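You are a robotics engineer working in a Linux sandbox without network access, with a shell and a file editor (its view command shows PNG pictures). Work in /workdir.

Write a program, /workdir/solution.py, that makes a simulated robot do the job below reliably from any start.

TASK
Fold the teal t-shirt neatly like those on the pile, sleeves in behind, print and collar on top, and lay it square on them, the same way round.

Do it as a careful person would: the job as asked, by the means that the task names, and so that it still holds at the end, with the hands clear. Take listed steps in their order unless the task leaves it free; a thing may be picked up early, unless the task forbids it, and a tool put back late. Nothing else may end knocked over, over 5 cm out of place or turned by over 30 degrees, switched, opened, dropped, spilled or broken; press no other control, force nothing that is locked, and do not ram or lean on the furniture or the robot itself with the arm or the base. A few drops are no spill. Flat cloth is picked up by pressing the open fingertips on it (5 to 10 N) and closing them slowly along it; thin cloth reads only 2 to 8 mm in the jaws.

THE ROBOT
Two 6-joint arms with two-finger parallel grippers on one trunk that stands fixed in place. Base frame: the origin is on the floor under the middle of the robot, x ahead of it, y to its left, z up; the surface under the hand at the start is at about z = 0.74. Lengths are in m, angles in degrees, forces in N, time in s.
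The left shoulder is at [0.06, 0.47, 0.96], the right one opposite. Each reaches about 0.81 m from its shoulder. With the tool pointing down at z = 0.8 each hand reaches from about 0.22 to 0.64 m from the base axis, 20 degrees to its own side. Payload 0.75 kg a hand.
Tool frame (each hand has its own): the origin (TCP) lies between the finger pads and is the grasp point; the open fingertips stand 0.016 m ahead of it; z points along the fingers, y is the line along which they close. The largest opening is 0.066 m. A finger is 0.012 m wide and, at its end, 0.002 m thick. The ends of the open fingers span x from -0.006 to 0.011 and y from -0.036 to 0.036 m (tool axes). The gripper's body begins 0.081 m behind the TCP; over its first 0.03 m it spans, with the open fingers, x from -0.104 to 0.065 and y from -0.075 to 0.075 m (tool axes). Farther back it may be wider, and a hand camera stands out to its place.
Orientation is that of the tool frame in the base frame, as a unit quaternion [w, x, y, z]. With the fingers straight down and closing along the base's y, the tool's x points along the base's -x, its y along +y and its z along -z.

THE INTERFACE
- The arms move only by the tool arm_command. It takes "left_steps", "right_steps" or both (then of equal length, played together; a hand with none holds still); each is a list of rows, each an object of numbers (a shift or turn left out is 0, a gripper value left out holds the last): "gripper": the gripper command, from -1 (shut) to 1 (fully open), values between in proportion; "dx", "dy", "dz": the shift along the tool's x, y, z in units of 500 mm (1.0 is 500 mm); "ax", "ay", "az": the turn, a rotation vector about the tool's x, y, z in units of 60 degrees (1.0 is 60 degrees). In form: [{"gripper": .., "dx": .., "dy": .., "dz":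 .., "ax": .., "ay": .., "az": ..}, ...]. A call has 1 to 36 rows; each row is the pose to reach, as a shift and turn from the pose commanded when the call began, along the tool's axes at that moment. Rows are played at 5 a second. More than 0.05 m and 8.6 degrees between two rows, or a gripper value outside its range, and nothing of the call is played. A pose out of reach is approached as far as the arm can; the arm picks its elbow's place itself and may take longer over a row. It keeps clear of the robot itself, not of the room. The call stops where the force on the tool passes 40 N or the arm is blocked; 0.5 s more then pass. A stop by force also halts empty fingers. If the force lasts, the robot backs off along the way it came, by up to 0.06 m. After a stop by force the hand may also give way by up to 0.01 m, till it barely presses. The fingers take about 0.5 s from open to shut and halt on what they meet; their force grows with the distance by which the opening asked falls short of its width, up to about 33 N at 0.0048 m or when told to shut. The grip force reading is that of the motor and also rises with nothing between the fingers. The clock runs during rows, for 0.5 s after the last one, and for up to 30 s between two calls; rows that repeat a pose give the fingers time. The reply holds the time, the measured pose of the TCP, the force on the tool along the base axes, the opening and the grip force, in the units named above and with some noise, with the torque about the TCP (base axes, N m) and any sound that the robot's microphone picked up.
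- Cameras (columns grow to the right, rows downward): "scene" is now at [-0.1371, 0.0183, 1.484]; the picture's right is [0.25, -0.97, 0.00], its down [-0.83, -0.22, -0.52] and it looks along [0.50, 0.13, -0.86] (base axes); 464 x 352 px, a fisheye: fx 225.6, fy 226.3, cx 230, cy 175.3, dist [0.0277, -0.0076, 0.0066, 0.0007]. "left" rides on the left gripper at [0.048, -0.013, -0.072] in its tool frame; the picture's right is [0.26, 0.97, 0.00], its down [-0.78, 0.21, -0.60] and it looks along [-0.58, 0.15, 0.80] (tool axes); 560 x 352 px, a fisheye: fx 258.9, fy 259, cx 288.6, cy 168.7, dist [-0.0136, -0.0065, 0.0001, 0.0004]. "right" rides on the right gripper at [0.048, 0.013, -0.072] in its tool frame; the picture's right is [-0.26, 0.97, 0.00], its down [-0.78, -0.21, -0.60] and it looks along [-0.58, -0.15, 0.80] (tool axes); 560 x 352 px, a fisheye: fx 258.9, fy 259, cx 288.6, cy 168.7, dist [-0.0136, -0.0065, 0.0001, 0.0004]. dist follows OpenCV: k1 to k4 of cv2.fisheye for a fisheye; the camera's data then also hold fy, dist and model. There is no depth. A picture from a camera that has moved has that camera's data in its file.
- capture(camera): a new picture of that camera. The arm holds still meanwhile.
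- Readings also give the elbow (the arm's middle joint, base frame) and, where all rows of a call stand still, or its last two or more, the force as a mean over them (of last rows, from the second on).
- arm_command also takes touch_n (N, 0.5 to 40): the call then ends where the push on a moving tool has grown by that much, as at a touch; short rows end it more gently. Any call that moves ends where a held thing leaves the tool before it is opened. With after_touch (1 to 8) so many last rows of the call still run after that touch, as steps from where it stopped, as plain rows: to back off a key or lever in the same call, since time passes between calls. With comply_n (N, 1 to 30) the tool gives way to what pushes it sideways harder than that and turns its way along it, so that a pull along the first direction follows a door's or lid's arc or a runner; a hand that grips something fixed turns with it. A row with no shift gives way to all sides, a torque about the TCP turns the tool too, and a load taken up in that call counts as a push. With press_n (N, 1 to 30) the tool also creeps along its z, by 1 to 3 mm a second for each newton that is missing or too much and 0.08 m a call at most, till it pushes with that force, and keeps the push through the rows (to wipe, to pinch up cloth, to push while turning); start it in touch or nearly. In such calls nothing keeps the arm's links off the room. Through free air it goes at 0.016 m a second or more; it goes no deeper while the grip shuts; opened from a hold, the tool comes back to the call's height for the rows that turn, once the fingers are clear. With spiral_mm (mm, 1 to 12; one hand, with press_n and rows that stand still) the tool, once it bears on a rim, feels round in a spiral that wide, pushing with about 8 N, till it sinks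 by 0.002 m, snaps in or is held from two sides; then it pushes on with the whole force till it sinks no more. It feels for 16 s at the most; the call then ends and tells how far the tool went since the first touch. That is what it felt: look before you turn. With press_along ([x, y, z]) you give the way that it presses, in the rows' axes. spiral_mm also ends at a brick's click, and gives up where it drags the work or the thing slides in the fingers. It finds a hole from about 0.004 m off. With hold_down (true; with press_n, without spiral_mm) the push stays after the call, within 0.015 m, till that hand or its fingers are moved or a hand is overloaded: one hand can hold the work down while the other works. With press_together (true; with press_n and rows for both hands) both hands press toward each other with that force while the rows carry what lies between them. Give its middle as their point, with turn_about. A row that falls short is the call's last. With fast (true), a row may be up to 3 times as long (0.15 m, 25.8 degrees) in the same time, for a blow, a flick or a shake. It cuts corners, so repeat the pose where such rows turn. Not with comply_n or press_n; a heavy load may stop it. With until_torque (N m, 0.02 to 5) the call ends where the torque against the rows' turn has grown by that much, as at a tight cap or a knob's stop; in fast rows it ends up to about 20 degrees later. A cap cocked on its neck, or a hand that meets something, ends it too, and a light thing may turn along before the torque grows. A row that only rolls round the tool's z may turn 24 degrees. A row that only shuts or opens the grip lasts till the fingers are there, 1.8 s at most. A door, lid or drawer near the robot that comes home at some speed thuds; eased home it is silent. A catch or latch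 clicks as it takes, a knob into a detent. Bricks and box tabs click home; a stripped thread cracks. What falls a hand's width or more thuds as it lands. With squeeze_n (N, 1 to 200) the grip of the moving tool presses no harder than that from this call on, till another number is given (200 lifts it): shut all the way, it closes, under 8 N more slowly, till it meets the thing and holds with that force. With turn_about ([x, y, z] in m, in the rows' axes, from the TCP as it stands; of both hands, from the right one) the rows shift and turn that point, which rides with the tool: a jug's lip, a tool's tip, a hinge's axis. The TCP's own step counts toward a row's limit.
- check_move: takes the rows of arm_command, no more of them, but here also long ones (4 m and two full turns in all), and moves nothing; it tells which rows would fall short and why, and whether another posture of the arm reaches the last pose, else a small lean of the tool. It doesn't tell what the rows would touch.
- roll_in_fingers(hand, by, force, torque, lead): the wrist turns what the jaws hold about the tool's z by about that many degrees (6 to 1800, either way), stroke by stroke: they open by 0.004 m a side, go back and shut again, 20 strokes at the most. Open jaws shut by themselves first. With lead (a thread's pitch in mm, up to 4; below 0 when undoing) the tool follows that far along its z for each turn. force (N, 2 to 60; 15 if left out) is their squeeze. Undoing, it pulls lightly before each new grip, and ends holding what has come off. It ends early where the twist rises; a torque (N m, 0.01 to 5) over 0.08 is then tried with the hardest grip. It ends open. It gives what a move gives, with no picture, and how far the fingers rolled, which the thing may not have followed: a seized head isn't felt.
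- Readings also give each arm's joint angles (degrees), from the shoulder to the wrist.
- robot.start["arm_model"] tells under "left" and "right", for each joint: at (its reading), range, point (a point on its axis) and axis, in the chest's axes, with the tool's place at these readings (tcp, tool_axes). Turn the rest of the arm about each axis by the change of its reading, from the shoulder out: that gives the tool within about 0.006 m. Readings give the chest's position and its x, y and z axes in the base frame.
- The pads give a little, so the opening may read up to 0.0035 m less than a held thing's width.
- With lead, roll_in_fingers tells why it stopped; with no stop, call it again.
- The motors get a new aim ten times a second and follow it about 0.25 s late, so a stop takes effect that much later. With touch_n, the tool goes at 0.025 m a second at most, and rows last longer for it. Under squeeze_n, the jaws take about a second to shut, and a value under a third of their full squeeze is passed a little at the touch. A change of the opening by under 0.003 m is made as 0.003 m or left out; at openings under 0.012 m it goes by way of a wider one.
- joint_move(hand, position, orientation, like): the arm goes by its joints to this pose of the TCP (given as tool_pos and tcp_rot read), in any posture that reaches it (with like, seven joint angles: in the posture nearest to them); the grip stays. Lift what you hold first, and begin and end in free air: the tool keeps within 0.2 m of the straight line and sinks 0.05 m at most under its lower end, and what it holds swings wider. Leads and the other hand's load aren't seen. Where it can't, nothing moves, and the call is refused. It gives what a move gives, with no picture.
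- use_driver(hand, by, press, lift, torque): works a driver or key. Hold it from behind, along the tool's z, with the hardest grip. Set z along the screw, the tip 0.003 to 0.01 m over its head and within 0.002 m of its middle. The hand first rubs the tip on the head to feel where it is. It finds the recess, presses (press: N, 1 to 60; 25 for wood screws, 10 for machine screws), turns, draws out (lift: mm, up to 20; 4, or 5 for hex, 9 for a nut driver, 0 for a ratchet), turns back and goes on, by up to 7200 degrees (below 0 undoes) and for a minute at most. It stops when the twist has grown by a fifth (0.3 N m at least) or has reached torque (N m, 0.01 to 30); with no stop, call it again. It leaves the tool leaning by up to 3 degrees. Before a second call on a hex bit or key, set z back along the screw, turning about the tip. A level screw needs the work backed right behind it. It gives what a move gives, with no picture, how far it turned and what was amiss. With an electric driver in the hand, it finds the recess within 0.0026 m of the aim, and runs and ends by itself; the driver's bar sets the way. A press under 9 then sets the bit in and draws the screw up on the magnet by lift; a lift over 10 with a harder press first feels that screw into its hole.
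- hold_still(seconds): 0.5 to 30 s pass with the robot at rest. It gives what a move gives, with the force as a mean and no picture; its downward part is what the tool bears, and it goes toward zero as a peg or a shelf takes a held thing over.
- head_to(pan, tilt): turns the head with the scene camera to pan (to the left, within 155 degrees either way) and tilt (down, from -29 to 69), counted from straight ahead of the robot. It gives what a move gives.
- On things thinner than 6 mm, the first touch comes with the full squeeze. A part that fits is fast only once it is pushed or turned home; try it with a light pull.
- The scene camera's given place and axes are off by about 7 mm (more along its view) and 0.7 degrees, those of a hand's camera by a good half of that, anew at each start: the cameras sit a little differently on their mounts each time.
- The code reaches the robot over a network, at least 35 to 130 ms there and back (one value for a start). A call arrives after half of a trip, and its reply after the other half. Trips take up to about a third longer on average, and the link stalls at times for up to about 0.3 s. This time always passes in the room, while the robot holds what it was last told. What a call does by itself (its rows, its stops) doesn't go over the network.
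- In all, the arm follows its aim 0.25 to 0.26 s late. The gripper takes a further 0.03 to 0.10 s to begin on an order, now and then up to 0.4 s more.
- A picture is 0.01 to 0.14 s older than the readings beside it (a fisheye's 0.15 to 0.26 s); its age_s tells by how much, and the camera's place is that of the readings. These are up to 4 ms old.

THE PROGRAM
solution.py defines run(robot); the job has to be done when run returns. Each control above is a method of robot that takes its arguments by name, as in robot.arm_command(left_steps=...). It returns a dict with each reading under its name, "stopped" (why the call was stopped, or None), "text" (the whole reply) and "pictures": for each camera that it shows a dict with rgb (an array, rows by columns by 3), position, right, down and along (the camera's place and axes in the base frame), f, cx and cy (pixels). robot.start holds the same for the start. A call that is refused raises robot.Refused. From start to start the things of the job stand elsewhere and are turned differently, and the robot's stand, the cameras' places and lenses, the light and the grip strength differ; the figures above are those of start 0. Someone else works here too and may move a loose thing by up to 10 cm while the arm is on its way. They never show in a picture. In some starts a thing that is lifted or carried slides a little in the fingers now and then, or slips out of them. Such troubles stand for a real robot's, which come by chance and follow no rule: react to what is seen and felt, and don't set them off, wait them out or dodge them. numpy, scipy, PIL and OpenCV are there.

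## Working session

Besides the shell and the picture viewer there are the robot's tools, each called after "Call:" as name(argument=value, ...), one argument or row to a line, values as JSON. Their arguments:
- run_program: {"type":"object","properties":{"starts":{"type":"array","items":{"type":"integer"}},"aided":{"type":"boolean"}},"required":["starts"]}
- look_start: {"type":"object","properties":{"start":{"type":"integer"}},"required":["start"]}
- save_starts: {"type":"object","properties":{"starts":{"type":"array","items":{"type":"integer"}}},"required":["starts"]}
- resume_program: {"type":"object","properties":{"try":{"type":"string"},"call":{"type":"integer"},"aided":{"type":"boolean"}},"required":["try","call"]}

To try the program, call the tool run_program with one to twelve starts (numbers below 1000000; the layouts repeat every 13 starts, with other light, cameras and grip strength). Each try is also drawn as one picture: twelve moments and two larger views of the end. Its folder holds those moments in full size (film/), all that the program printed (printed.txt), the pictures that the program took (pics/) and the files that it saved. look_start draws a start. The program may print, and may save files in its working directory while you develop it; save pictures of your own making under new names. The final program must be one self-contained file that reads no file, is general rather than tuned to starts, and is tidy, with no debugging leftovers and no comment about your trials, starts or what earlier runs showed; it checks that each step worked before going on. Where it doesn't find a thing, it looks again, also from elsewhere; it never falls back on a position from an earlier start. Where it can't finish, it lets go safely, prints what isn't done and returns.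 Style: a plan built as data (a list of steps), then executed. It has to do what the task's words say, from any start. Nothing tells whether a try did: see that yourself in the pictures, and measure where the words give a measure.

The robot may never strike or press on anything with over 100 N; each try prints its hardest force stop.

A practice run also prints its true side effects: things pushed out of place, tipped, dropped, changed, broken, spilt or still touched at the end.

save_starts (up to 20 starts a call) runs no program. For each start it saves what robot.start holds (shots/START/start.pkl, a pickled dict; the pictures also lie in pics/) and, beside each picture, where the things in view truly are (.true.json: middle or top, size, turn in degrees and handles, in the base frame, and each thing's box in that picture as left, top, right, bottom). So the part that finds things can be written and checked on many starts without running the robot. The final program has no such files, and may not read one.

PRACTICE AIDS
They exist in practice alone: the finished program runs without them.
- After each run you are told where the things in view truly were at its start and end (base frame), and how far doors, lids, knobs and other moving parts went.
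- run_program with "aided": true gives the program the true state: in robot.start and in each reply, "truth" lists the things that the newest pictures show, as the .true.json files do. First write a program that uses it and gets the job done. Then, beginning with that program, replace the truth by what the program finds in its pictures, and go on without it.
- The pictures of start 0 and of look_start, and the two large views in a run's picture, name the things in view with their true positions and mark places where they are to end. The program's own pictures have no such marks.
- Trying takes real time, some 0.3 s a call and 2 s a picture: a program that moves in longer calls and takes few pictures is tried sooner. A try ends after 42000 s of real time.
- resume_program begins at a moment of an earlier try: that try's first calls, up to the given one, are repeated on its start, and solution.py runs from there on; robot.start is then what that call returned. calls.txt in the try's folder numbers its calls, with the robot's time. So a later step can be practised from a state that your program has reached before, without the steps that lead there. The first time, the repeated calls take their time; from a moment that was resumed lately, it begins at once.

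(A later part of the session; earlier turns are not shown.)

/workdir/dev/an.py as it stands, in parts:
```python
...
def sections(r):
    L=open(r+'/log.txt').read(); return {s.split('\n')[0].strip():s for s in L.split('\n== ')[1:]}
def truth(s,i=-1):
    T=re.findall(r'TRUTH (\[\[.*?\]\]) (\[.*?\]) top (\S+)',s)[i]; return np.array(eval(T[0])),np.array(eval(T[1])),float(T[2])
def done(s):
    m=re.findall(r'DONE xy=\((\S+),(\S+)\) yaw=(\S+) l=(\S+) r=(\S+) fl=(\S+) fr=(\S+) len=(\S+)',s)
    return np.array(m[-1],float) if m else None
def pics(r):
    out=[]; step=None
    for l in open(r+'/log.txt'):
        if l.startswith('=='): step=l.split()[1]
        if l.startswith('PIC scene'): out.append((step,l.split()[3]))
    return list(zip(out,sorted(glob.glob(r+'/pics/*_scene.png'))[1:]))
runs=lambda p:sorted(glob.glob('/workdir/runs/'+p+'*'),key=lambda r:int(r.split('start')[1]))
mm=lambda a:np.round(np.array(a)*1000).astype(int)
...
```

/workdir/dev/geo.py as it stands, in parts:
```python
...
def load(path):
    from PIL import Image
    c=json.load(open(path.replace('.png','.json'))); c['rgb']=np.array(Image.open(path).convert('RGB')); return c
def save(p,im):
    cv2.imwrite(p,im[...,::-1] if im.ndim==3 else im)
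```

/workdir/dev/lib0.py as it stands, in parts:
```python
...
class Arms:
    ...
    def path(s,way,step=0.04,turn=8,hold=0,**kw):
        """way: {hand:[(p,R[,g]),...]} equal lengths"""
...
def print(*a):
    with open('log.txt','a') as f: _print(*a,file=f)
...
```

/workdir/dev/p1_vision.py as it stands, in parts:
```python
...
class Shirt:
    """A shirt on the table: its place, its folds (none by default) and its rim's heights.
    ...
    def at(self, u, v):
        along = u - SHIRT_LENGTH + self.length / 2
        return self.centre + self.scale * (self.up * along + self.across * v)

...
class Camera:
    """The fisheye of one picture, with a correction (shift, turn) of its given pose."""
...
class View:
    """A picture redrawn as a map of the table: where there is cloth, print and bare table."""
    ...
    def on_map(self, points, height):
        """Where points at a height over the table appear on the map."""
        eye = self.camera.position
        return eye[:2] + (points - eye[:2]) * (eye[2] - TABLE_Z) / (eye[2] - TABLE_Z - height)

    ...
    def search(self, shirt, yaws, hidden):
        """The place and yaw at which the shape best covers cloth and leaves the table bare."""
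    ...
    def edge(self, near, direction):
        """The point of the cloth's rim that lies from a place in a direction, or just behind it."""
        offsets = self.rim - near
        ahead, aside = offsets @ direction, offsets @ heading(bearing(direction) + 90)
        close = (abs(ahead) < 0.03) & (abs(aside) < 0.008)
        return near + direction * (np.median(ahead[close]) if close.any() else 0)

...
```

View /workdir/dev/t2.png

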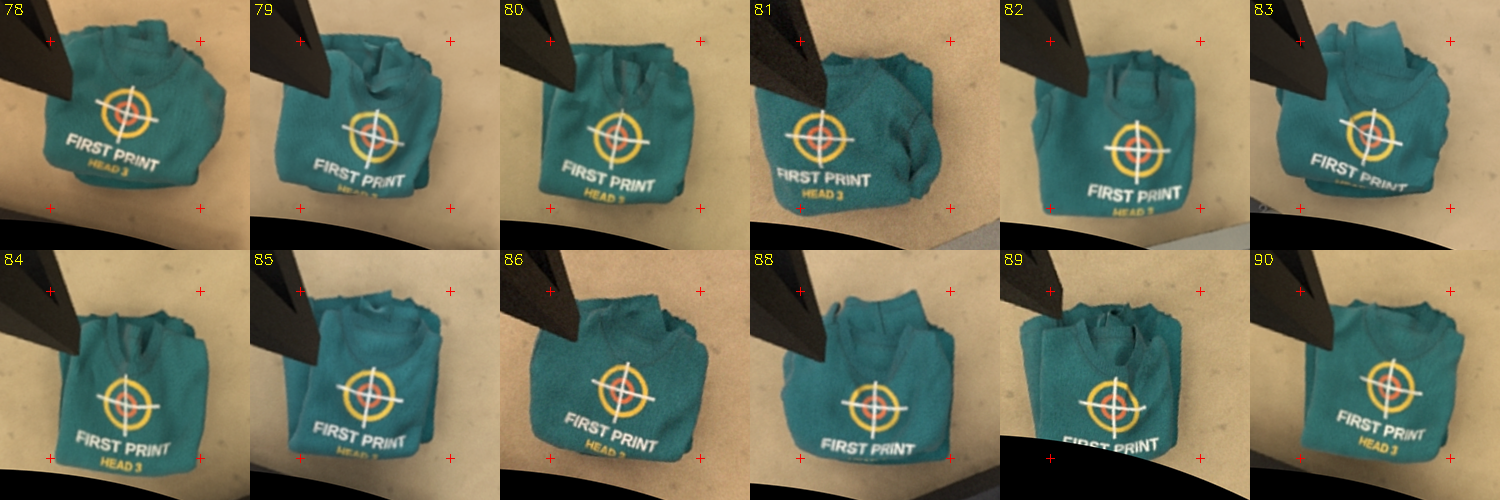

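View /workdir/dev/t.png

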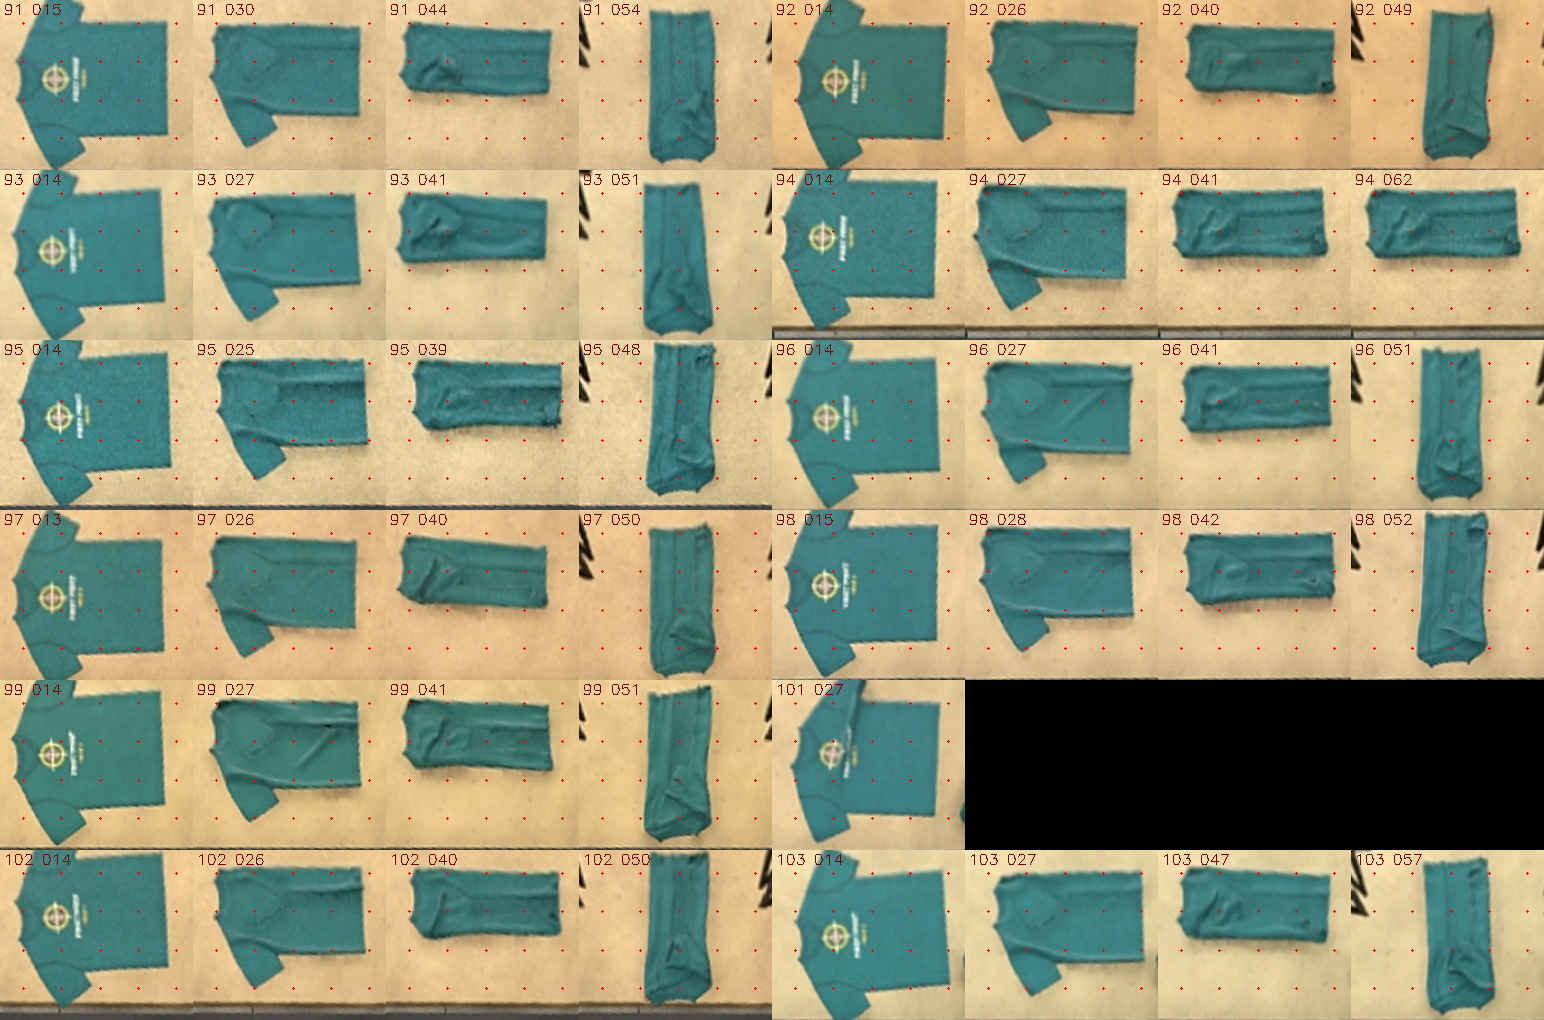

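```bash
cd /workdir/dev; cat cu.py; for s in 92 98; do grep -A14 "== fold_half" ../runs/016_start$s/log.txt | grep "^ t=\|EXC\|edge" | cut -c1-190; echo; done; grep "change" ../runs/016_start*/log.txt | awk '$2>0.0002' | cut -c14-
```

```text
import sys,glob,os,re
from geo import *
from an import runs,sections,done
# cu.py RUN cols idx refstep : left-camera close-ups (idx-th), rectified about the shirt of refstep
ims=[]; cols=int(sys.argv[2]); res=float(os.environ.get('RES',0.001)); hu,hv=map(float,os.environ.get('H','0.14,0.14').split(',')); z=float(os.environ.get('Z',0.757))
for r in [r for p in sys.argv[1].split(',') for r in runs(p)]:
    if os.environ.get('S') and r.split('start')[1] not in os.environ['S'].split(','): continue
    fs=sorted(glob.glob(r+'/pics/*_left.png')); d=done(sections(r).get(sys.argv[4],''))
    if d is None or len(fs)<=int(sys.argv[3]): continue
    im=load(fs[int(sys.argv[3])])['rgb']; im=np.clip(im*(220/np.percentile(im,97)),0,255).astype(np.uint8)
    x0,x1,y0,y1=map(int,os.environ.get('C','100,460,0,300').split(',')); im=np.ascontiguousarray(im[y0:y1,x0:x1])
    cv2.putText(im,r.split('start')[1],(3,14),0,0.5,(255,255,0)); ims.append(im)
while len(ims)%cols: ims.append(ims[0]*0)
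save('/workdir/dev/t.png',np.vstack([np.hstack(ims[i:i+cols]) for i in range(0,len(ims),cols)]))
edge [0.3086 0.084 ] 0.0027
edge [ 0.2966 -0.0909] 0.012
 t=77.6 l aim=[0.293 0.077] h=0.020 err=[6 0 6] Fz=3.6 w=0.0481 r aim=[ 0.282 -0.082] h=0.020 err=[4 2 7] Fz=3.3 w=0.0496
 t=78.8 l aim=[0.287 0.077] h=-0.002 err=[7 0 5] Fz=3.3 w=0.0481 r aim=[ 0.278 -0.084] h=-0.002 err=[5 3 6] Fz=4.0 w=0.0496
 t=79.5 l aim=[0.287 0.077] h=-0.006 err=[7 0 5] Fz=4.4 w=0.0481 r aim=[ 0.278 -0.084] h=-0.006 err=[5 2 7] Fz=7.4 w=0.0499
 t=80.3 l aim=[0.287 0.077] h=-0.010 err=[ 7 -1  8] Fz=11.9 w=0.0484 r aim=[ 0.278 -0.084] h=-0.008 err=[5 2 9] Fz=12.8 w=0.0502
 t=81.8 l aim=[0.286 0.062] h=-0.010 err=[ 8 12 10] Fz=1.8 w=0.007 r aim=[ 0.279 -0.068] h=-0.008 err=[ 5  2 10] Fz=-0.4 w=0.0017
EXC pinch n row 3 (left hand): the force on the tool passed its limit at 40 N (the readings are from after the stop); the commanded pose is now the measured one
 t=83.6 l aim=[0.294 0.074] h=0.150 err=[ -4   2 -10] Fz=-6.6 w=0.04
 t=85.4 r aim=[ 0.284 -0.067] h=0.150 err=[ -3  -4 -10] Fz=-5.1 w=0.0397

edge [0.3196 0.0917] 0.0054
edge [ 0.3118 -0.0838] 0.0094
 t=80.9 l aim=[0.314 0.084] h=0.020 err=[ 3 -1  7] Fz=4.0 w=0.0499 r aim=[ 0.307 -0.076] h=0.020 err=[6 1 8] Fz=3.5 w=0.0505
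 t=82.0 l aim=[0.312 0.085] h=-0.002 err=[ 4 -3  7] Fz=3.7 w=0.0499 r aim=[ 0.301 -0.077] h=-0.002 err=[8 1 7] Fz=3.1 w=0.0505
 t=82.8 l aim=[0.312 0.085] h=-0.006 err=[ 3 -3  7] Fz=4.2 w=0.0499 r aim=[ 0.301 -0.077] h=-0.006 err=[ 8  1 10] Fz=11.5 w=0.0505
 t=83.5 l aim=[0.312 0.085] h=-0.010 err=[ 3 -3  6] Fz=3.9 w=0.0499 r aim=[ 0.301 -0.077] h=-0.006 err=[ 8  1 10] Fz=11.1 w=0.0505
 t=84.3 l aim=[0.312 0.085] h=-0.014 err=[ 3 -3 10] Fz=13.0 w=0.0502 r aim=[ 0.301 -0.077] h=-0.006 err=[ 8  1 10] Fz=11.4 w=0.0505
 t=85.8 l aim=[0.311 0.069] h=-0.014 err=[ 4 -2 10] Fz=-0.5 w=0.0015 r aim=[ 0.302 -0.061] h=-0.006 err=[ 9 -6 12] Fz=-2.0 w=0.0043
EXC pinch  row 3 (right hand): the force on the tool passed its limit at 40 N (the readings are from after the stop); the commanded pose is now the measured one
 t=87.5 l aim=[0.315 0.067] h=0.150 err=[ -6   5 -10] Fz=-6.2 w=0.0403

tart103/log.txt:change 0.00907
tart93/log.txt:change 0.00243
tart93/log.txt:change 0.0032
tart93/log.txt:change 0.00281
tart93/log.txt:change 0.00289
tart94/log.txt:change 0.0033
tart94/log.txt:change 0.00312
tart94/log.txt:change 0.00357
tart94/log.txt:change 0.00312
tart95/log.txt:change 0.00025
```

```bash
cd /workdir/runs; grep "^==\|TOP\|change\|DONE\|EXC\|^print" 016_start103/log.txt | uniq | cut -c1-200; cd ../dev; S=103,94 XR=0.2,0.72 YR=-0.6,0.3 python3 st.py 016 4 0.0028 flip_over:look fold_side:hover:0 fold_side:look bring_to_pile:look:all turn_strip:hover:0 draw_on_pile:look
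```

```text
== expect_flat_shirt
TOP [ 0.337 -0.327  0.791 18.   ] [ 0.335 -0.318  0.77  19.   ] [ 0.332 -0.326  0.75  17.   ]
print [ 0.3218 -0.349 ] 19
DONE xy=(0.397,0.060) yaw=-1.2 l=0.300 r=0.300 fl=0.000 fr=0.000 len=0.385 | pile xy=(0.331,-0.344) yaw=19.1 l=0.085 r=0.085 fl=0.000 fr=0.000 len=0.180 cor [0. 0.] dz 0.0033
== turn_shirt
TOP [ 0.337 -0.327  0.791 18.   ] [ 0.335 -0.318  0.77  19.   ] [ 0.332 -0.326  0.75  17.   ]
change 0.0
TOP [ 0.337 -0.327  0.791 18.   ] [ 0.335 -0.318  0.77  19.   ] [ 0.332 -0.326  0.75  17.   ]
DONE xy=(0.446,0.013) yaw=94.2 l=0.300 r=0.300 fl=0.000 fr=0.000 len=0.385 | pile xy=(0.331,-0.344) yaw=19.1 l=0.085 r=0.085 fl=0.000 fr=0.000 len=0.180 cor [-0.0058  0.0142] dz 0.0033
== flip_over
TOP [ 0.337 -0.327  0.791 18.   ] [ 0.335 -0.318  0.77  19.   ] [ 0.332 -0.326  0.75  17.   ]
change 0.0
TOP [ 0.337 -0.327  0.791 18.   ] [ 0.335 -0.318  0.77  19.   ] [ 0.332 -0.326  0.75  17.   ]
DONE xy=(0.513,0.005) yaw=92.1 l=0.300 r=0.087 fl=0.000 fr=0.014 len=0.385 | pile xy=(0.331,-0.344) yaw=19.1 l=0.085 r=0.085 fl=0.000 fr=0.000 len=0.180 cor [-0.0058  0.0142] dz 0.0033
== fold_side
TOP [ 0.36  -0.303  0.839 36.   ] [ 0.346 -0.34   0.771 41.   ] [ 0.315 -0.355  0.75  19.   ]
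change 0.00907
EXC hover something has been moved
EXC pinch something has been moved
TOP [ 0.35  -0.342  0.791 34.   ] [ 0.35 -0.36  0.77 40.  ] [ 0.309 -0.366  0.75  19.   ]
change 0.0
TOP [ 0.35  -0.342  0.791 34.   ] [ 0.35 -0.36  0.77 40.  ] [ 0.309 -0.366  0.75  19.   ]
DONE xy=(0.514,0.022) yaw=87.2 l=0.089 r=0.089 fl=0.026 fr=0.026 len=0.380 | pile xy=(0.331,-0.344) yaw=19.1 l=0.085 r=0.085 fl=0.000 fr=0.000 len=0.180 cor [-0.0058  0.0142] dz 0.0033
== turn_strip
TOP [ 0.35  -0.342  0.791 34.   ] [ 0.35 -0.36  0.77 40.  ] [ 0.309 -0.366  0.75  19.   ]
change 0.0
TOP [ 0.35  -0.342  0.791 34.   ] [ 0.35 -0.36  0.77 40.  ] [ 0.309 -0.366  0.75  19.   ]
DONE xy=(0.435,-0.005) yaw=182.5 l=0.083 r=0.083 fl=0.009 fr=0.009 len=0.379 | pile xy=(0.331,-0.344) yaw=19.1 l=0.085 r=0.085 fl=0.000 fr=0.000 len=0.180 cor [-0.0058  0.0142] dz 0.0033
== fold_half
TOP [ 0.35  -0.342  0.791 34.   ] [ 0.35 -0.36  0.77 40.  ] [ 0.309 -0.366  0.75  19.   ]
change 0.0
TOP [ 0.35  -0.342  0.791 34.   ] [ 0.35 -0.36  0.77 40.  ] [ 0.309 -0.366  0.75  19.   ]
print [ 0.3329 -0.3546] 36
DONE xy=(0.561,0.005) yaw=2.7 l=0.094 r=0.094 fl=0.000 fr=0.000 len=0.187 | pile xy=(0.340,-0.350) yaw=30.3 l=0.085 r=0.085 fl=0.000 fr=0.000 len=0.180 cor [-0.0058  0.0142] dz 0.0033
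== bring_to_pile
TOP [ 0.35  -0.342  0.791 34.   ] [ 0.35 -0.36  0.77 40.  ] [ 0.309 -0.366  0.75  19.   ]
change 0.0
TOP [ 0.35  -0.342  0.791 34.   ] [ 0.35 -0.36  0.77 40.  ] [ 0.309 -0.366  0.75  19.   ]
print [ 0.3331 -0.3548] 35
TOP [ 0.35  -0.342  0.791 34.   ] [ 0.35 -0.36  0.77 40.  ] [ 0.309 -0.366  0.75  19.   ]
print [ 0.3303 -0.3543] 35
TOP [ 0.35  -0.342  0.791 34.   ] [ 0.35 -0.36  0.77 40.  ] [ 0.309 -0.366  0.75  19.   ]
print [ 0.3347 -0.3537] 35
TOP [ 0.35  -0.342  0.791 34.   ] [ 0.35 -0.36  0.77 40.  ] [ 0.309 -0.366  0.75  19.   ]
print [ 0.3331 -0.3548] 35
DONE xy=(0.401,-0.038) yaw=41.3 l=0.093 r=0.093 fl=0.000 fr=0.000 len=0.183 | pile xy=(0.341,-0.351) yaw=27.2 l=0.085 r=0.085 fl=0.000 fr=0.000 len=0.180 cor [-0.0058  0.0142] dz 0.0033
== draw_on_pile
TOP [ 0.35  -0.342  0.791 34.   ] [ 0.35 -0.36  0.77 40.  ] [ 0.309 -0.366  0.75  19.   ]
change 0.0
TOP [ 0.349 -0.358  0.791 39.   ] [ 0.35 -0.36  0.77 40.  ] [ 0.309 -0.366  0.75  19.   ]
print [ 0.332  -0.3373] 26
DONE xy=(0.401,-0.038) yaw=41.3 l=0.093 r=0.093 fl=0.000 fr=0.000 len=0.183 | pile xy=(0.341,-0.351) yaw=27.2 l=0.085 r=0.085 fl=0.000 fr=0.000 len=0.180 cor [-0.0058  0.0142] dz 0.0033 [-0.0011  0.01
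== square_up
TOP [ 0.349 -0.358  0.791 39.   ] [ 0.309 -0.366  0.75  19.   ]
change 0.0
TOP [ 0.349 -0.358  0.791 39.   ] [ 0.309 -0.366  0.75  19.   ]
print [ 0.33   -0.3384] 27
DONE xy=(0.350,-0.328) yaw=27.2 l=0.093 r=0.093 fl=0.000 fr=0.000 len=0.183 | pile xy=(0.341,-0.351) yaw=27.2 l=0.085 r=0.085 fl=0.000 fr=0.000 len=0.180 cor [-0.0058  0.0142] dz 0.0033 [-0.0031  0.01
TOP [ 0.349 -0.358  0.791 39.   ] [ 0.309 -0.366  0.75  19.   ]
```

View /workdir/dev/t.png

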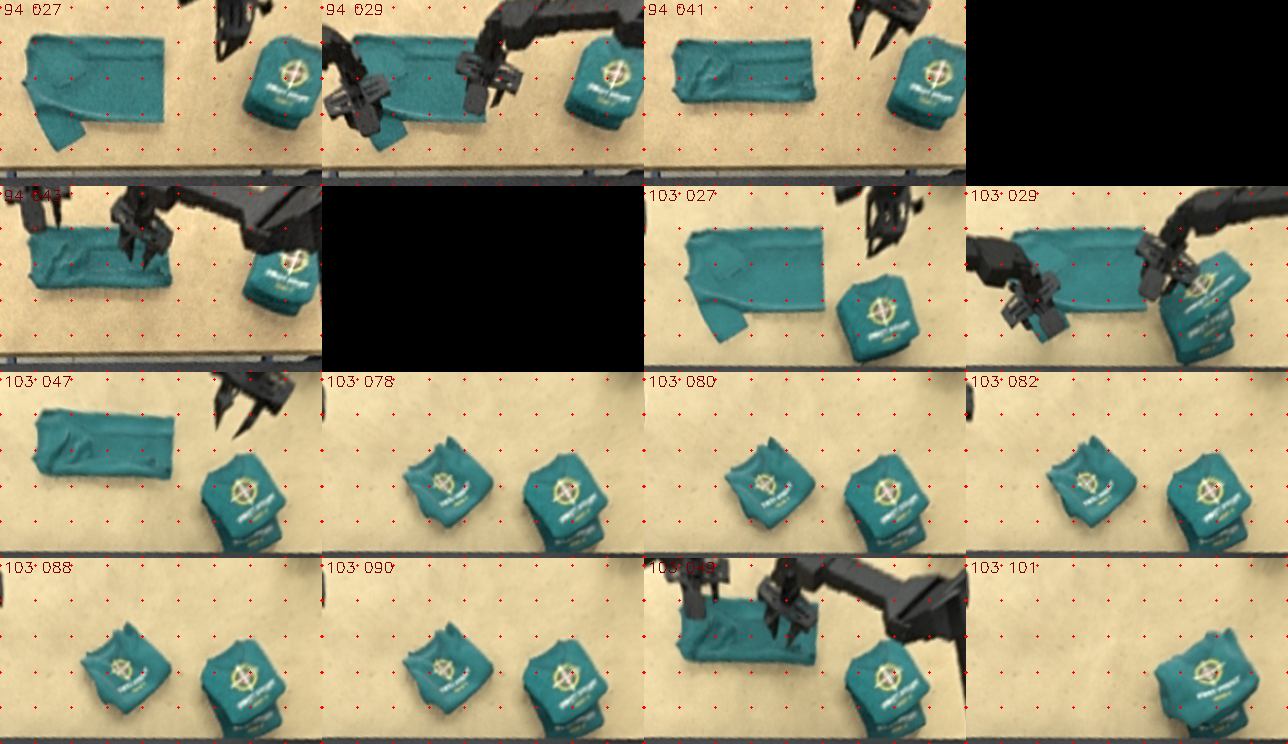

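```bash
cd /workdir/runs; grep -A12 "== fold_side" 016_start103/log.txt | grep "^ t=\|corner" | cut -c1-200; sed -n 14,24p 016_start103/calls.txt | cut -c1-150; ls 016_start103/film; python3 - <<'E'
import sys; sys.path.insert(0,'/workdir/dev')
from PIL import Image
import numpy as np,cv2
r='/workdir/runs/016_start103/pics/'
a=[np.array(Image.open(r+n))[60:330,150:440] for n in ('027_scene.png','029_scene.png')]
G={}; exec(open('/workdir/dev/p0_head.py').read()+open('/workdir/dev/p1_vision.py').read(),G)
from geo import load
import json
def V(f):
    c=json.load(open(f[:-4]+'.json')); c['rgb']=np.array(Image.open(f))[...,:3]; return G['View'](G['Camera'](c,np.zeros(6)))
v0=V('/workdir/runs/016_start94/pics/041_scene.png'); v1=V('/workdir/runs/016_start94/pics/043_scene.png')
ims=[np.dstack([v.cloth,v.bare,v.bare*0]).astype(np.uint8).transpose(1,0,2)[::-1,::-1]*200 for v in (v0,v1)]
top=np.hstack([cv2.resize(x,None,fx=2,fy=2) for x in a]); bot=np.hstack(ims); bot=cv2.resize(bot,(top.shape[1],int(bot.shape[0]*top.shape[1]/bot.shape[1])))
Image.fromarray(np.vstack([top[...,:3],bot])).save('/workdir/dev/t.png')
E
```

```text
corner [0.2849 0.104 ] [ 0.0088 -0.0039]
corner [ 0.367 -0.228] [-0.0022 -0.0352]
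 t=44.7 l aim=[0.319 0.119] h=0.018 err=[ 4 -1  6] Fz=3.3 w=0.039 r aim=[ 0.385 -0.217] h=0.018 err=[ 6 13 13] Fz=0.8 w=0.0398
 t=46.7 l aim=[0.319 0.119] h=0.150 err=[  1   3 -11] Fz=-4.9 w=0.039
 t=48.5 r aim=[ 0.385 -0.217] h=0.150 err=[-2  1 -7] Fz=-4.5 w=0.0398
14 24.4 s capture
15 26.1 s arm_command
16 27.4 s arm_command
17 28.2 s arm_command
18 30.2 s arm_command
19 37.6 s arm_command
20 37.7 s capture
21 39.3 s arm_command
22 41.8 s arm_command
23 41.9 s capture
24 44.7 s arm_command
00_0s.png
01_22s.png
02_38s.png
03_45s.png
04_63s.png
05_72s.png
06_95s.png
07_105s.png
08_117s.png
09_126s.png
10_146s.png
11_168s.png
```

View /workdir/dev/t.png

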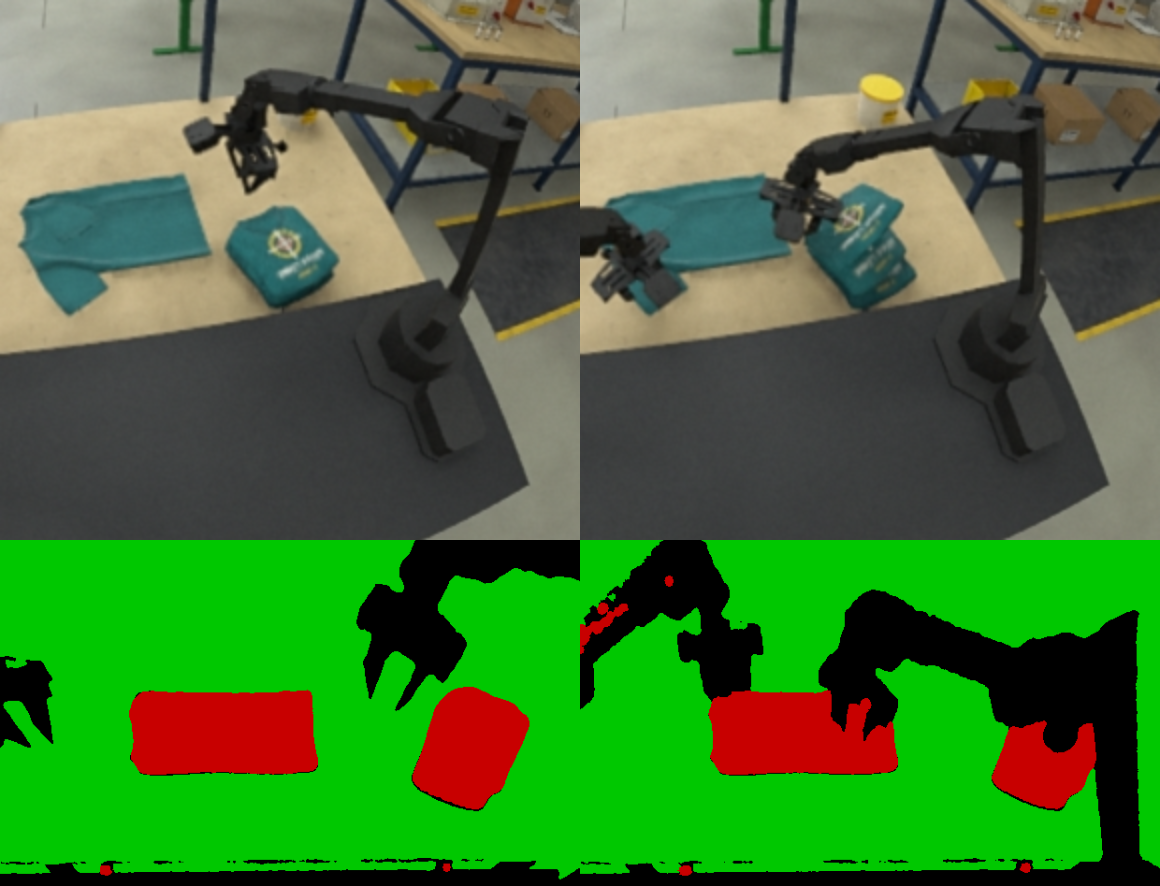

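```bash
cd /workdir/runs; python3 - <<'E'
from PIL import Image
import glob
print(Image.open('016_start96/film.png').size, Image.open(sorted(glob.glob('016_start96/film/*'))[-1]).size)
E
ls 016_start96 016_start96/film; python3 -c "
import json;d=json.load(open('/workdir/shots/0/pics/000_scene.true.json'));print([t for t in d['things'] if 't-shirt' in t['name']][:2])"
```

```text
(1280, 1000) (640, 400)
016_start96:
calls.txt
film
film.png
log.txt
pics
printed.txt
solution.py

016_start96/film:
00_0s.png
01_16s.png
02_25s.png
03_46s.png
04_57s.png
05_67s.png
06_81s.png
07_96s.png
08_109s.png
09_127s.png
10_139s.png
11_152s.png
[{'name': 'teal t-shirt', 'centre': [0.423, 0.035, 0.742], 'corners': [[0.567, -0.171, 0.743], [0.476, 0.281, 0.743], [0.192, 0.142, 0.742], [0.252, -0.153, 0.742]], 'top_z': 0.749, 'own_corners': [[0.192, 0.142, 0.742], [0.252, -0.153, 0.742], [0.567, -0.171, 0.743], [0.476, 0.281, 0.743]], 'lies_open': 1.0, 'neck': [0.599, 0.071, 0.742], 'box': [205, 121, 311, 203]}, {'name': 'folded teal t-shirt', 'centre': [0.344, -0.401, 0.791], 'size': [0.18, 0.199, 0.02], 'yaw': -78.0, 'tilt': 0, 'foot_top_z': [0.781, 0.801], 'box': [339, 168, 385, 214]}]
```

View /workdir/runs/016_start93/film.png

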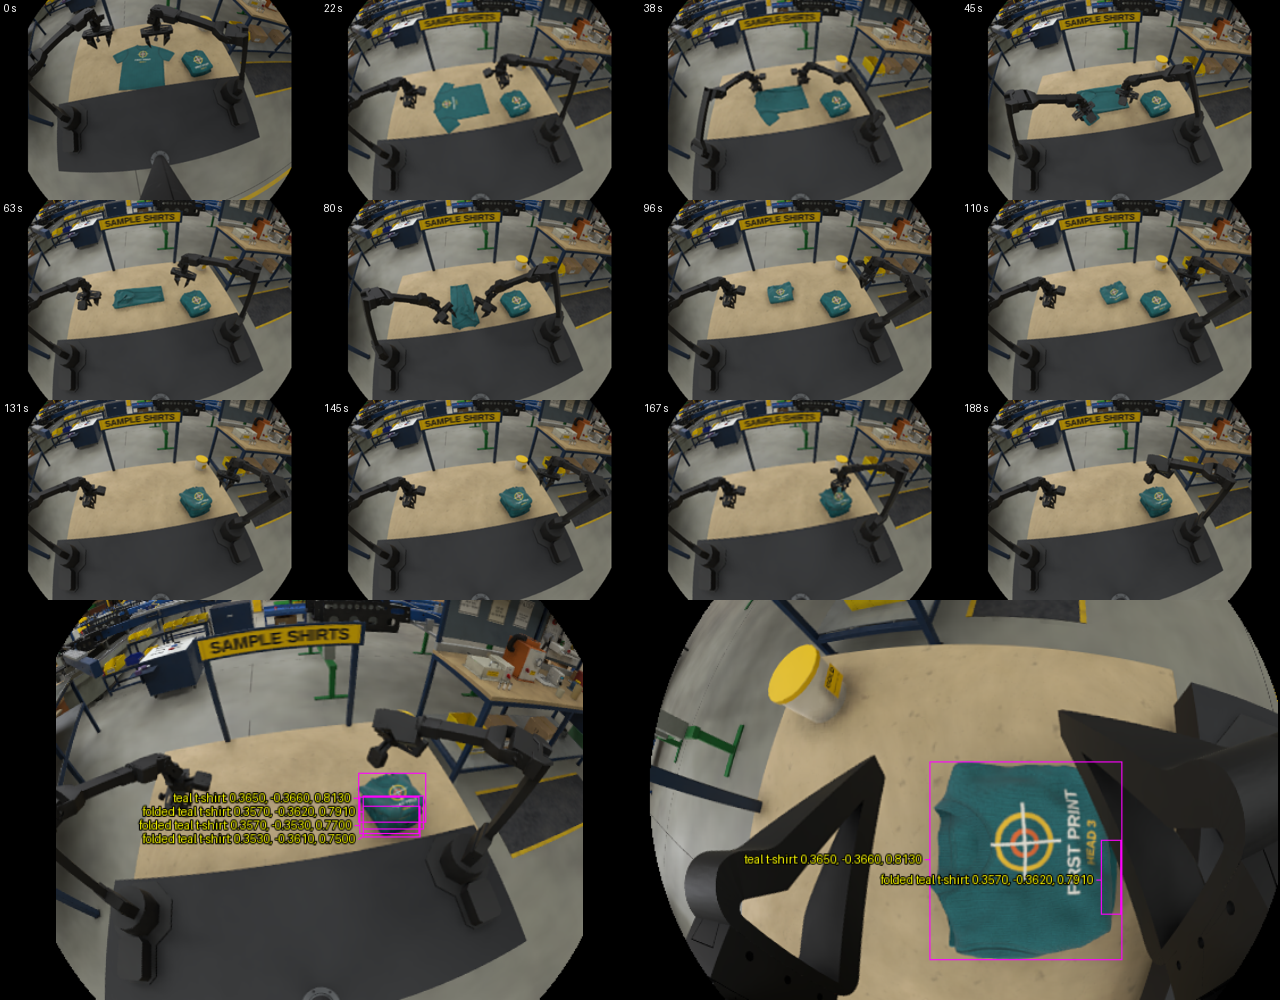

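```bash
cd /workdir/dev; C=120,440,0,260 python3 cu.py 016 5 1 fold_side; cp t.png t2.png; C=120,440,0,260 python3 cu.py 016 5 2 fold_half; python3 - <<'E'
from PIL import Image
import numpy as np
a,b=[np.array(Image.open(f'/workdir/dev/{n}')) for n in ('t2.png','t.png')]
Image.fromarray(np.vstack([a[:520],b])).save('/workdir/dev/t.png')
E
```

```text
(no output)
```

View /workdir/dev/t.png

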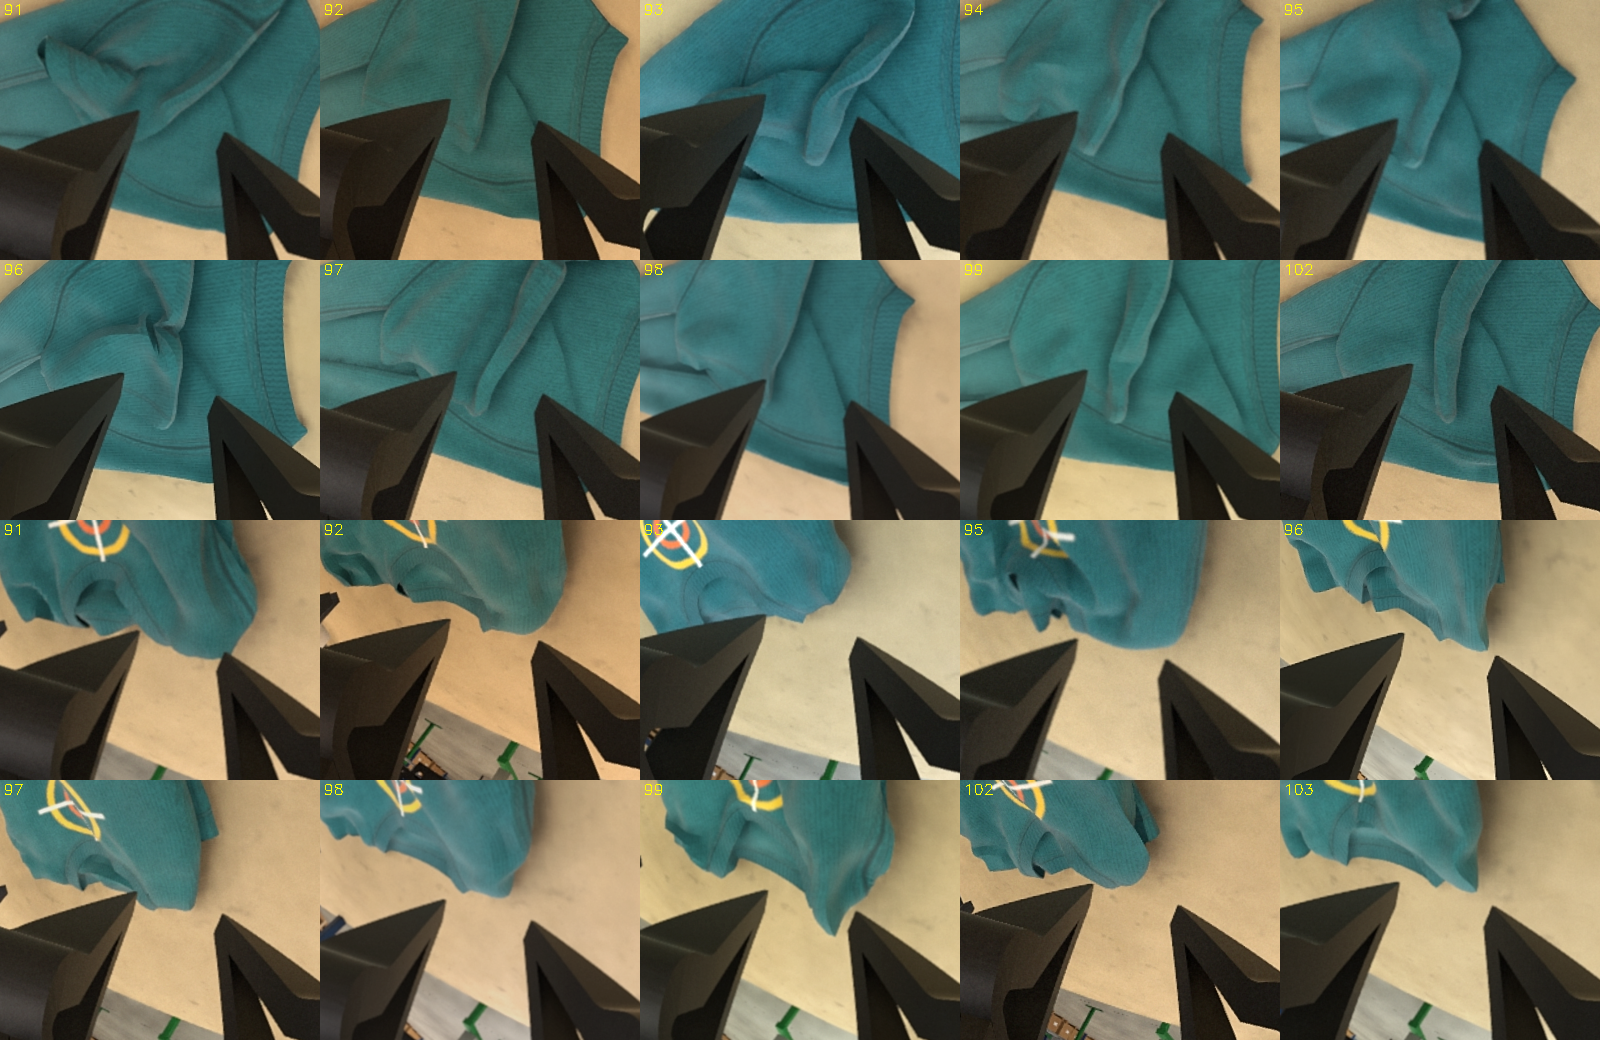

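```bash
cd /workdir/dev; cat an.py | head -40; cat wd.py; grep -n "side_more\|half_spread\|half_iron" old15/p3_steps.py | head -3 | cut -c1-260
```

```text
import glob,re,sys,numpy as np
np.set_printoptions(suppress=True,linewidth=200)
def sections(r):
    L=open(r+'/log.txt').read(); return {s.split('\n')[0].strip():s for s in L.split('\n== ')[1:]}
def truth(s,i=-1):
    T=re.findall(r'TRUTH (\[\[.*?\]\]) (\[.*?\]) top (\S+)',s)[i]; return np.array(eval(T[0])),np.array(eval(T[1])),float(T[2])
def done(s):
    m=re.findall(r'DONE xy=\((\S+),(\S+)\) yaw=(\S+) l=(\S+) r=(\S+) fl=(\S+) fr=(\S+) len=(\S+)',s)
    return np.array(m[-1],float) if m else None
def pics(r):
    out=[]; step=None
    for l in open(r+'/log.txt'):
        if l.startswith('=='): step=l.split()[1]
        if l.startswith('PIC scene'): out.append((step,l.split()[3]))
    return list(zip(out,sorted(glob.glob(r+'/pics/*_scene.png'))[1:]))
runs=lambda p:sorted(glob.glob('/workdir/runs/'+p+'*'),key=lambda r:int(r.split('start')[1]))
mm=lambda a:np.round(np.array(a)*1000).astype(int)
if __name__=='__main__':
  for r in runs(sys.argv[1]):
    S=sections(r); out=[r.split('start')[1]]
    for name in ('expect_flat_shirt','turn_shirt'):
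        c,n,_=truth(S[name]); d=done(S[name]); ctr=((c[0]+c[1])/2+n)[:2]/2
        out+=[name[:4],'err',mm(d[:2]-ctr)]
    out+=['true',mm(ctr),d[2]]
    d=done(S['flip_over']); out+=['flip',mm(d[:2]),d[2],mm(d[[4,6]])]
    d=done(S['fold_side']); out+=['strip',mm(d[[3,5]]),mm(truth(S['fold_side'])[2]-.742)]
    for k in ('turn_strip','fold_half','bring_to_pile'):
        d=done(S.get(k,''))
        if d is not None: out+=[k[:6],mm(d[:2]),d[2],mm(d[[3,5 if k=='turn_strip' else 7]])]
    print(*out)

import json,glob,sys,re,time,numpy as np,cv2
exec(open('p0_head.py').read()+open('p1_vision.py').read()+open('p2_motion.py').read())
from geo import load,save
from an import *
for r in runs(sys.argv[1]):
    S=sections(r); P=pics(r); cor=np.zeros(6); cor[:2]=np.array(re.search(r'cor \[\s*(\S+)\s+(\S+?)\s*\]',S['turn_shirt'].split('DONE')[-1]).groups(),float); out=[r.split('start')[1]]
    for k,us in (('turn_strip',(0.03,0.11,0.19,0.27,0.34)),('fold_half',(0.24,0.3,0.35))):
        d=done(S.get(k,''))
        if d is None: continue
        v=View(Camera(load([f for t,f in P if t==(k,'look')][-1]),cor)); s=Shirt(x=d[0],y=d[1],yaw=d[2],left=d[3],right=d[3],length=d[7])
        out+=[k[:6],mm([np.linalg.norm(v.edge(s.at(u,s.left),s.across)-v.edge(s.at(u,-s.left),-s.across))*0.988 for u in us]),mm(d[7])]
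    L=open(r+'/log.txt').read()
    if 'draw_on_pile' in S:
        T=np.array(re.findall(r'TOP \[\s*(\S+)\s+(\S+)\s+(\S+)\s+(\S+?)\s*\]',S['draw_on_pile'])[-1],float); R=np.array([heading(T[3]),heading(T[3]+90)])
        c,n,z=truth(S['draw_on_pile']); out+=['neck',mm(R@(n[:2]-T[:2])),'hem',mm(R@(c[0,:2]-T[:2])),mm(R@(c[1,:2]-T[:2])),'top',mm(z-.801)]
    print(*out)
12:PAR = dict(side_alpha=0, side_lean=0, side_more=0.016, side_iron=0.025,
13:           half_alpha=70, half_lean=32, half_back=14, half_u=0.345, half_grip=0.05, half_in=0.008, half_draw=0.016, half_end=0.048, half_rise=0.012, half_open=0.035, half_iron=0.025,
271:            places = {"left": shirt.at(0.299, mirror["left"] - 0.196 + PAR["side_more"]), "right": shirt.at(0.023, mirror["right"] - 0.133 + PAR["side_more"])}
```

```bash
cd /workdir/dev; cat > hw.py <<'E'
import json,glob,sys,re,time,numpy as np,cv2
exec(open('p0_head.py').read()+open('p1_vision.py').read()+open('p2_motion.py').read())
from geo import load,save
from an import *
# half widths about the true neck (final-left / final-right), strip at u=.03,.19,.27,.33 ; packet at .04,.10,.145 from fold
for r in [r for p in sys.argv[1:] for r in runs(p)]:
    S=sections(r); P=pics(r); out=[r.split('start')[1]]
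    if done(S.get('turn_strip','')) is None: continue
    last=S['turn_shirt'].split('DONE')[-1]; m=re.search(r'dz (\S+)',last); cor=np.zeros(6); cor[2]=float(m.group(1)) if m else 0
    c,n,_=truth(S['turn_shirt']); d=done(S['turn_shirt']); cor[:2]=np.array(re.search(r'cor \[\s*(\S+)\s+(\S+?)\s*\]',last).groups(),float)-(d[:2]-((c[0]+c[1])/2+n)[:2]/2)
    d=done(S['flip_over']); out+=['r',mm(d[4])]
    for k,us,sg in (('turn_strip',(0.03,0.19,0.27,0.33),-1),('fold_half',(0.04,0.10,0.145),1),('bring_to_pile',(0.04,0.10,0.145),1)):
        d=done(S.get(k,''))
        if d is None: continue
        v=View(Camera(load([f for t,f in P if t==(k,'look')][-1]),cor)); s=Shirt(x=d[0],y=d[1],yaw=d[2],left=d[3],right=d[3],length=d[7]); c,n,_=truth(S[k])
        hh=0.006 if sg<0 else 0.012; n=v.on_map(n[:2],hh)
        out+=['|',k[:6]]
        for side in (sg,-sg): out+=[mm([(v.edge(s.at(s.bottom+u,side*s.left),side*s.across)-n)@s.across*side*0.988 for u in us])]
    print(*out)
E
python3 hw.py 015 016
```

```text
78 r 65 | turn_s [91 89 84 80] [95 71 80 93] | fold_h [106 105 104] [68 85 94] | bring_ [109 110 109] [75 94 94]
79 r 74 | turn_s [76 79 83 82] [65 59 69 74] | fold_h [89 92 89] [68 74 70] | bring_ [82 83 83] [79 84 84]
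80 r 56 | turn_s [75 76 79 81] [67 60 66 75] | fold_h [88 88 80] [66 72 72] | bring_ [83 83 82] [71 78 78]
81 r 69 | turn_s [87 84 85 80] [106  78  85  93] | fold_h [90 86 85] [108 106  93] | bring_ [86 87 86] [107 108 105]
82 r 88 | turn_s [ 97  98 101 102] [47 38 42 52] | fold_h [ 96 102  98] [57 61 62] | bring_ [113 113 117] [42 50 50]
83 r 73 | turn_s [82 84 85 83] [57 54 56 61] | fold_h [ 98 100 100] [62 74 69] | bring_ [100 101 101] [72 86 71]
84 r 91 | turn_s [56 57 64 66] [83 86 89 96] | fold_h [75 77 71] [87 85 82] | bring_ [76 78 73] [84 84 82]
85 r 84 | turn_s [82 78 80 79] [82 62 60 68] | fold_h [140 140 141] [12 15 30] | bring_ [136 137 136] [25 32 32]
86 r 82 | turn_s [87 87 89 89] [59 55 57 64] | fold_h [106 106  99] [66 69 66] | bring_ [98 96 96] [76 79 76]
88 r 79 | turn_s [95 94 95 94] [72 72 69 68] | fold_h [ 98 110 103] [78 79 79] | bring_ [ 99 111 107] [75 76 75]
89 r 74 | turn_s [77 77 80 81] [60 57 64 71] | fold_h [95 95 97] [55 54 55] | bring_ [105 106 105] [45 52 54]
90 r 84 | turn_s [84 89 91 93] [66 58 68 75] | fold_h [100  98  99] [57 58 61] | bring_ [103 101 104] [60 64 64]
91 r 85 | turn_s [81 80 82 84] [81 82 86 86] | fold_h [93 88 94] [ 83 104  97] | bring_ [95 90 96] [ 81 103 101]
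92 r 83 | turn_s [83 82 84 82] [80 74 80 88] | fold_h [85 98 94] [ 98 102  99] | bring_ [104 107 108] [ 82  97 102]
93 r 83 | turn_s [75 83 89 92] [70 77 81 86] | fold_h [103 106 103] [76 97 91] | bring_ [ 94 102 101] [79 90 93]
95 r 63 | turn_s [70 72 75 79] [78 76 87 91] | fold_h [82 91 82] [99 98 96] | bring_ [77 94 91] [99 99 99]
96 r 83 | turn_s [80 82 85 84] [74 72 78 82] | fold_h [78 85 90] [88 88 92] | bring_ [73 78 80] [101 106 105]
97 r 77 | turn_s [87 88 88 88] [73 70 76 73] | fold_h [94 94 93] [77 87 87] | bring_ [87 92 97] [82 89 87]
98 r 77 | turn_s [77 77 79 84] [77 74 80 87] | fold_h [ 80 102 105] [96 93 97] | bring_ [ 94 104 101] [106 110 109]
99 r 68 | turn_s [88 83 87 91] [74 65 71 79] | fold_h [88 92 95] [83 87 85] | bring_ [88 91 95] [85 88 88]
102 r 77 | turn_s [70 70 73 78] [83 78 84 94] | fold_h [72 84 84] [ 98 106 103] | bring_ [83 87 85] [88 99 96]
103 r 87 | turn_s [78 78 80 84] [85 84 86 90] | fold_h [ 91 104  98] [93 94 93] | bring_ [ 91 102  89] [100  97  92]
```

```bash
cd /workdir/dev; S=91,92,93,95,96,97,99,102 H=0.16 RES=0.0016 python3 pk.py 016 8 draw_on_pile:hover:pile draw_on_pile:held:pile draw_on_pile:look:pile square_up:look:pile; for s in 91 92 93 95 96 97 98 99 102; do echo $s $(grep -A40 "== draw_on_pile" ../runs/016_start$s/log.txt | grep -m1 "^DONE" | sed 's/.*dz//'); done
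```

```text
91 -0.0012 [0.0111 0.0091] -8
92 0.0086 [0.013 0.0072] -7
93 -0.0013 [ 0.0171 -0.0176] 0
95 -0.0068 [0.0098 0. ] -13
96 0.0022 [0.0204 0.0127] -11
97 0.0024 [0.0158 0.0007] -3
98 -0.0212 [0.0134 0.0207] -15
99 -0.0048 [0.0085 0.0137] -8
102 0.0 [-0.0043 0.0239] -8
```

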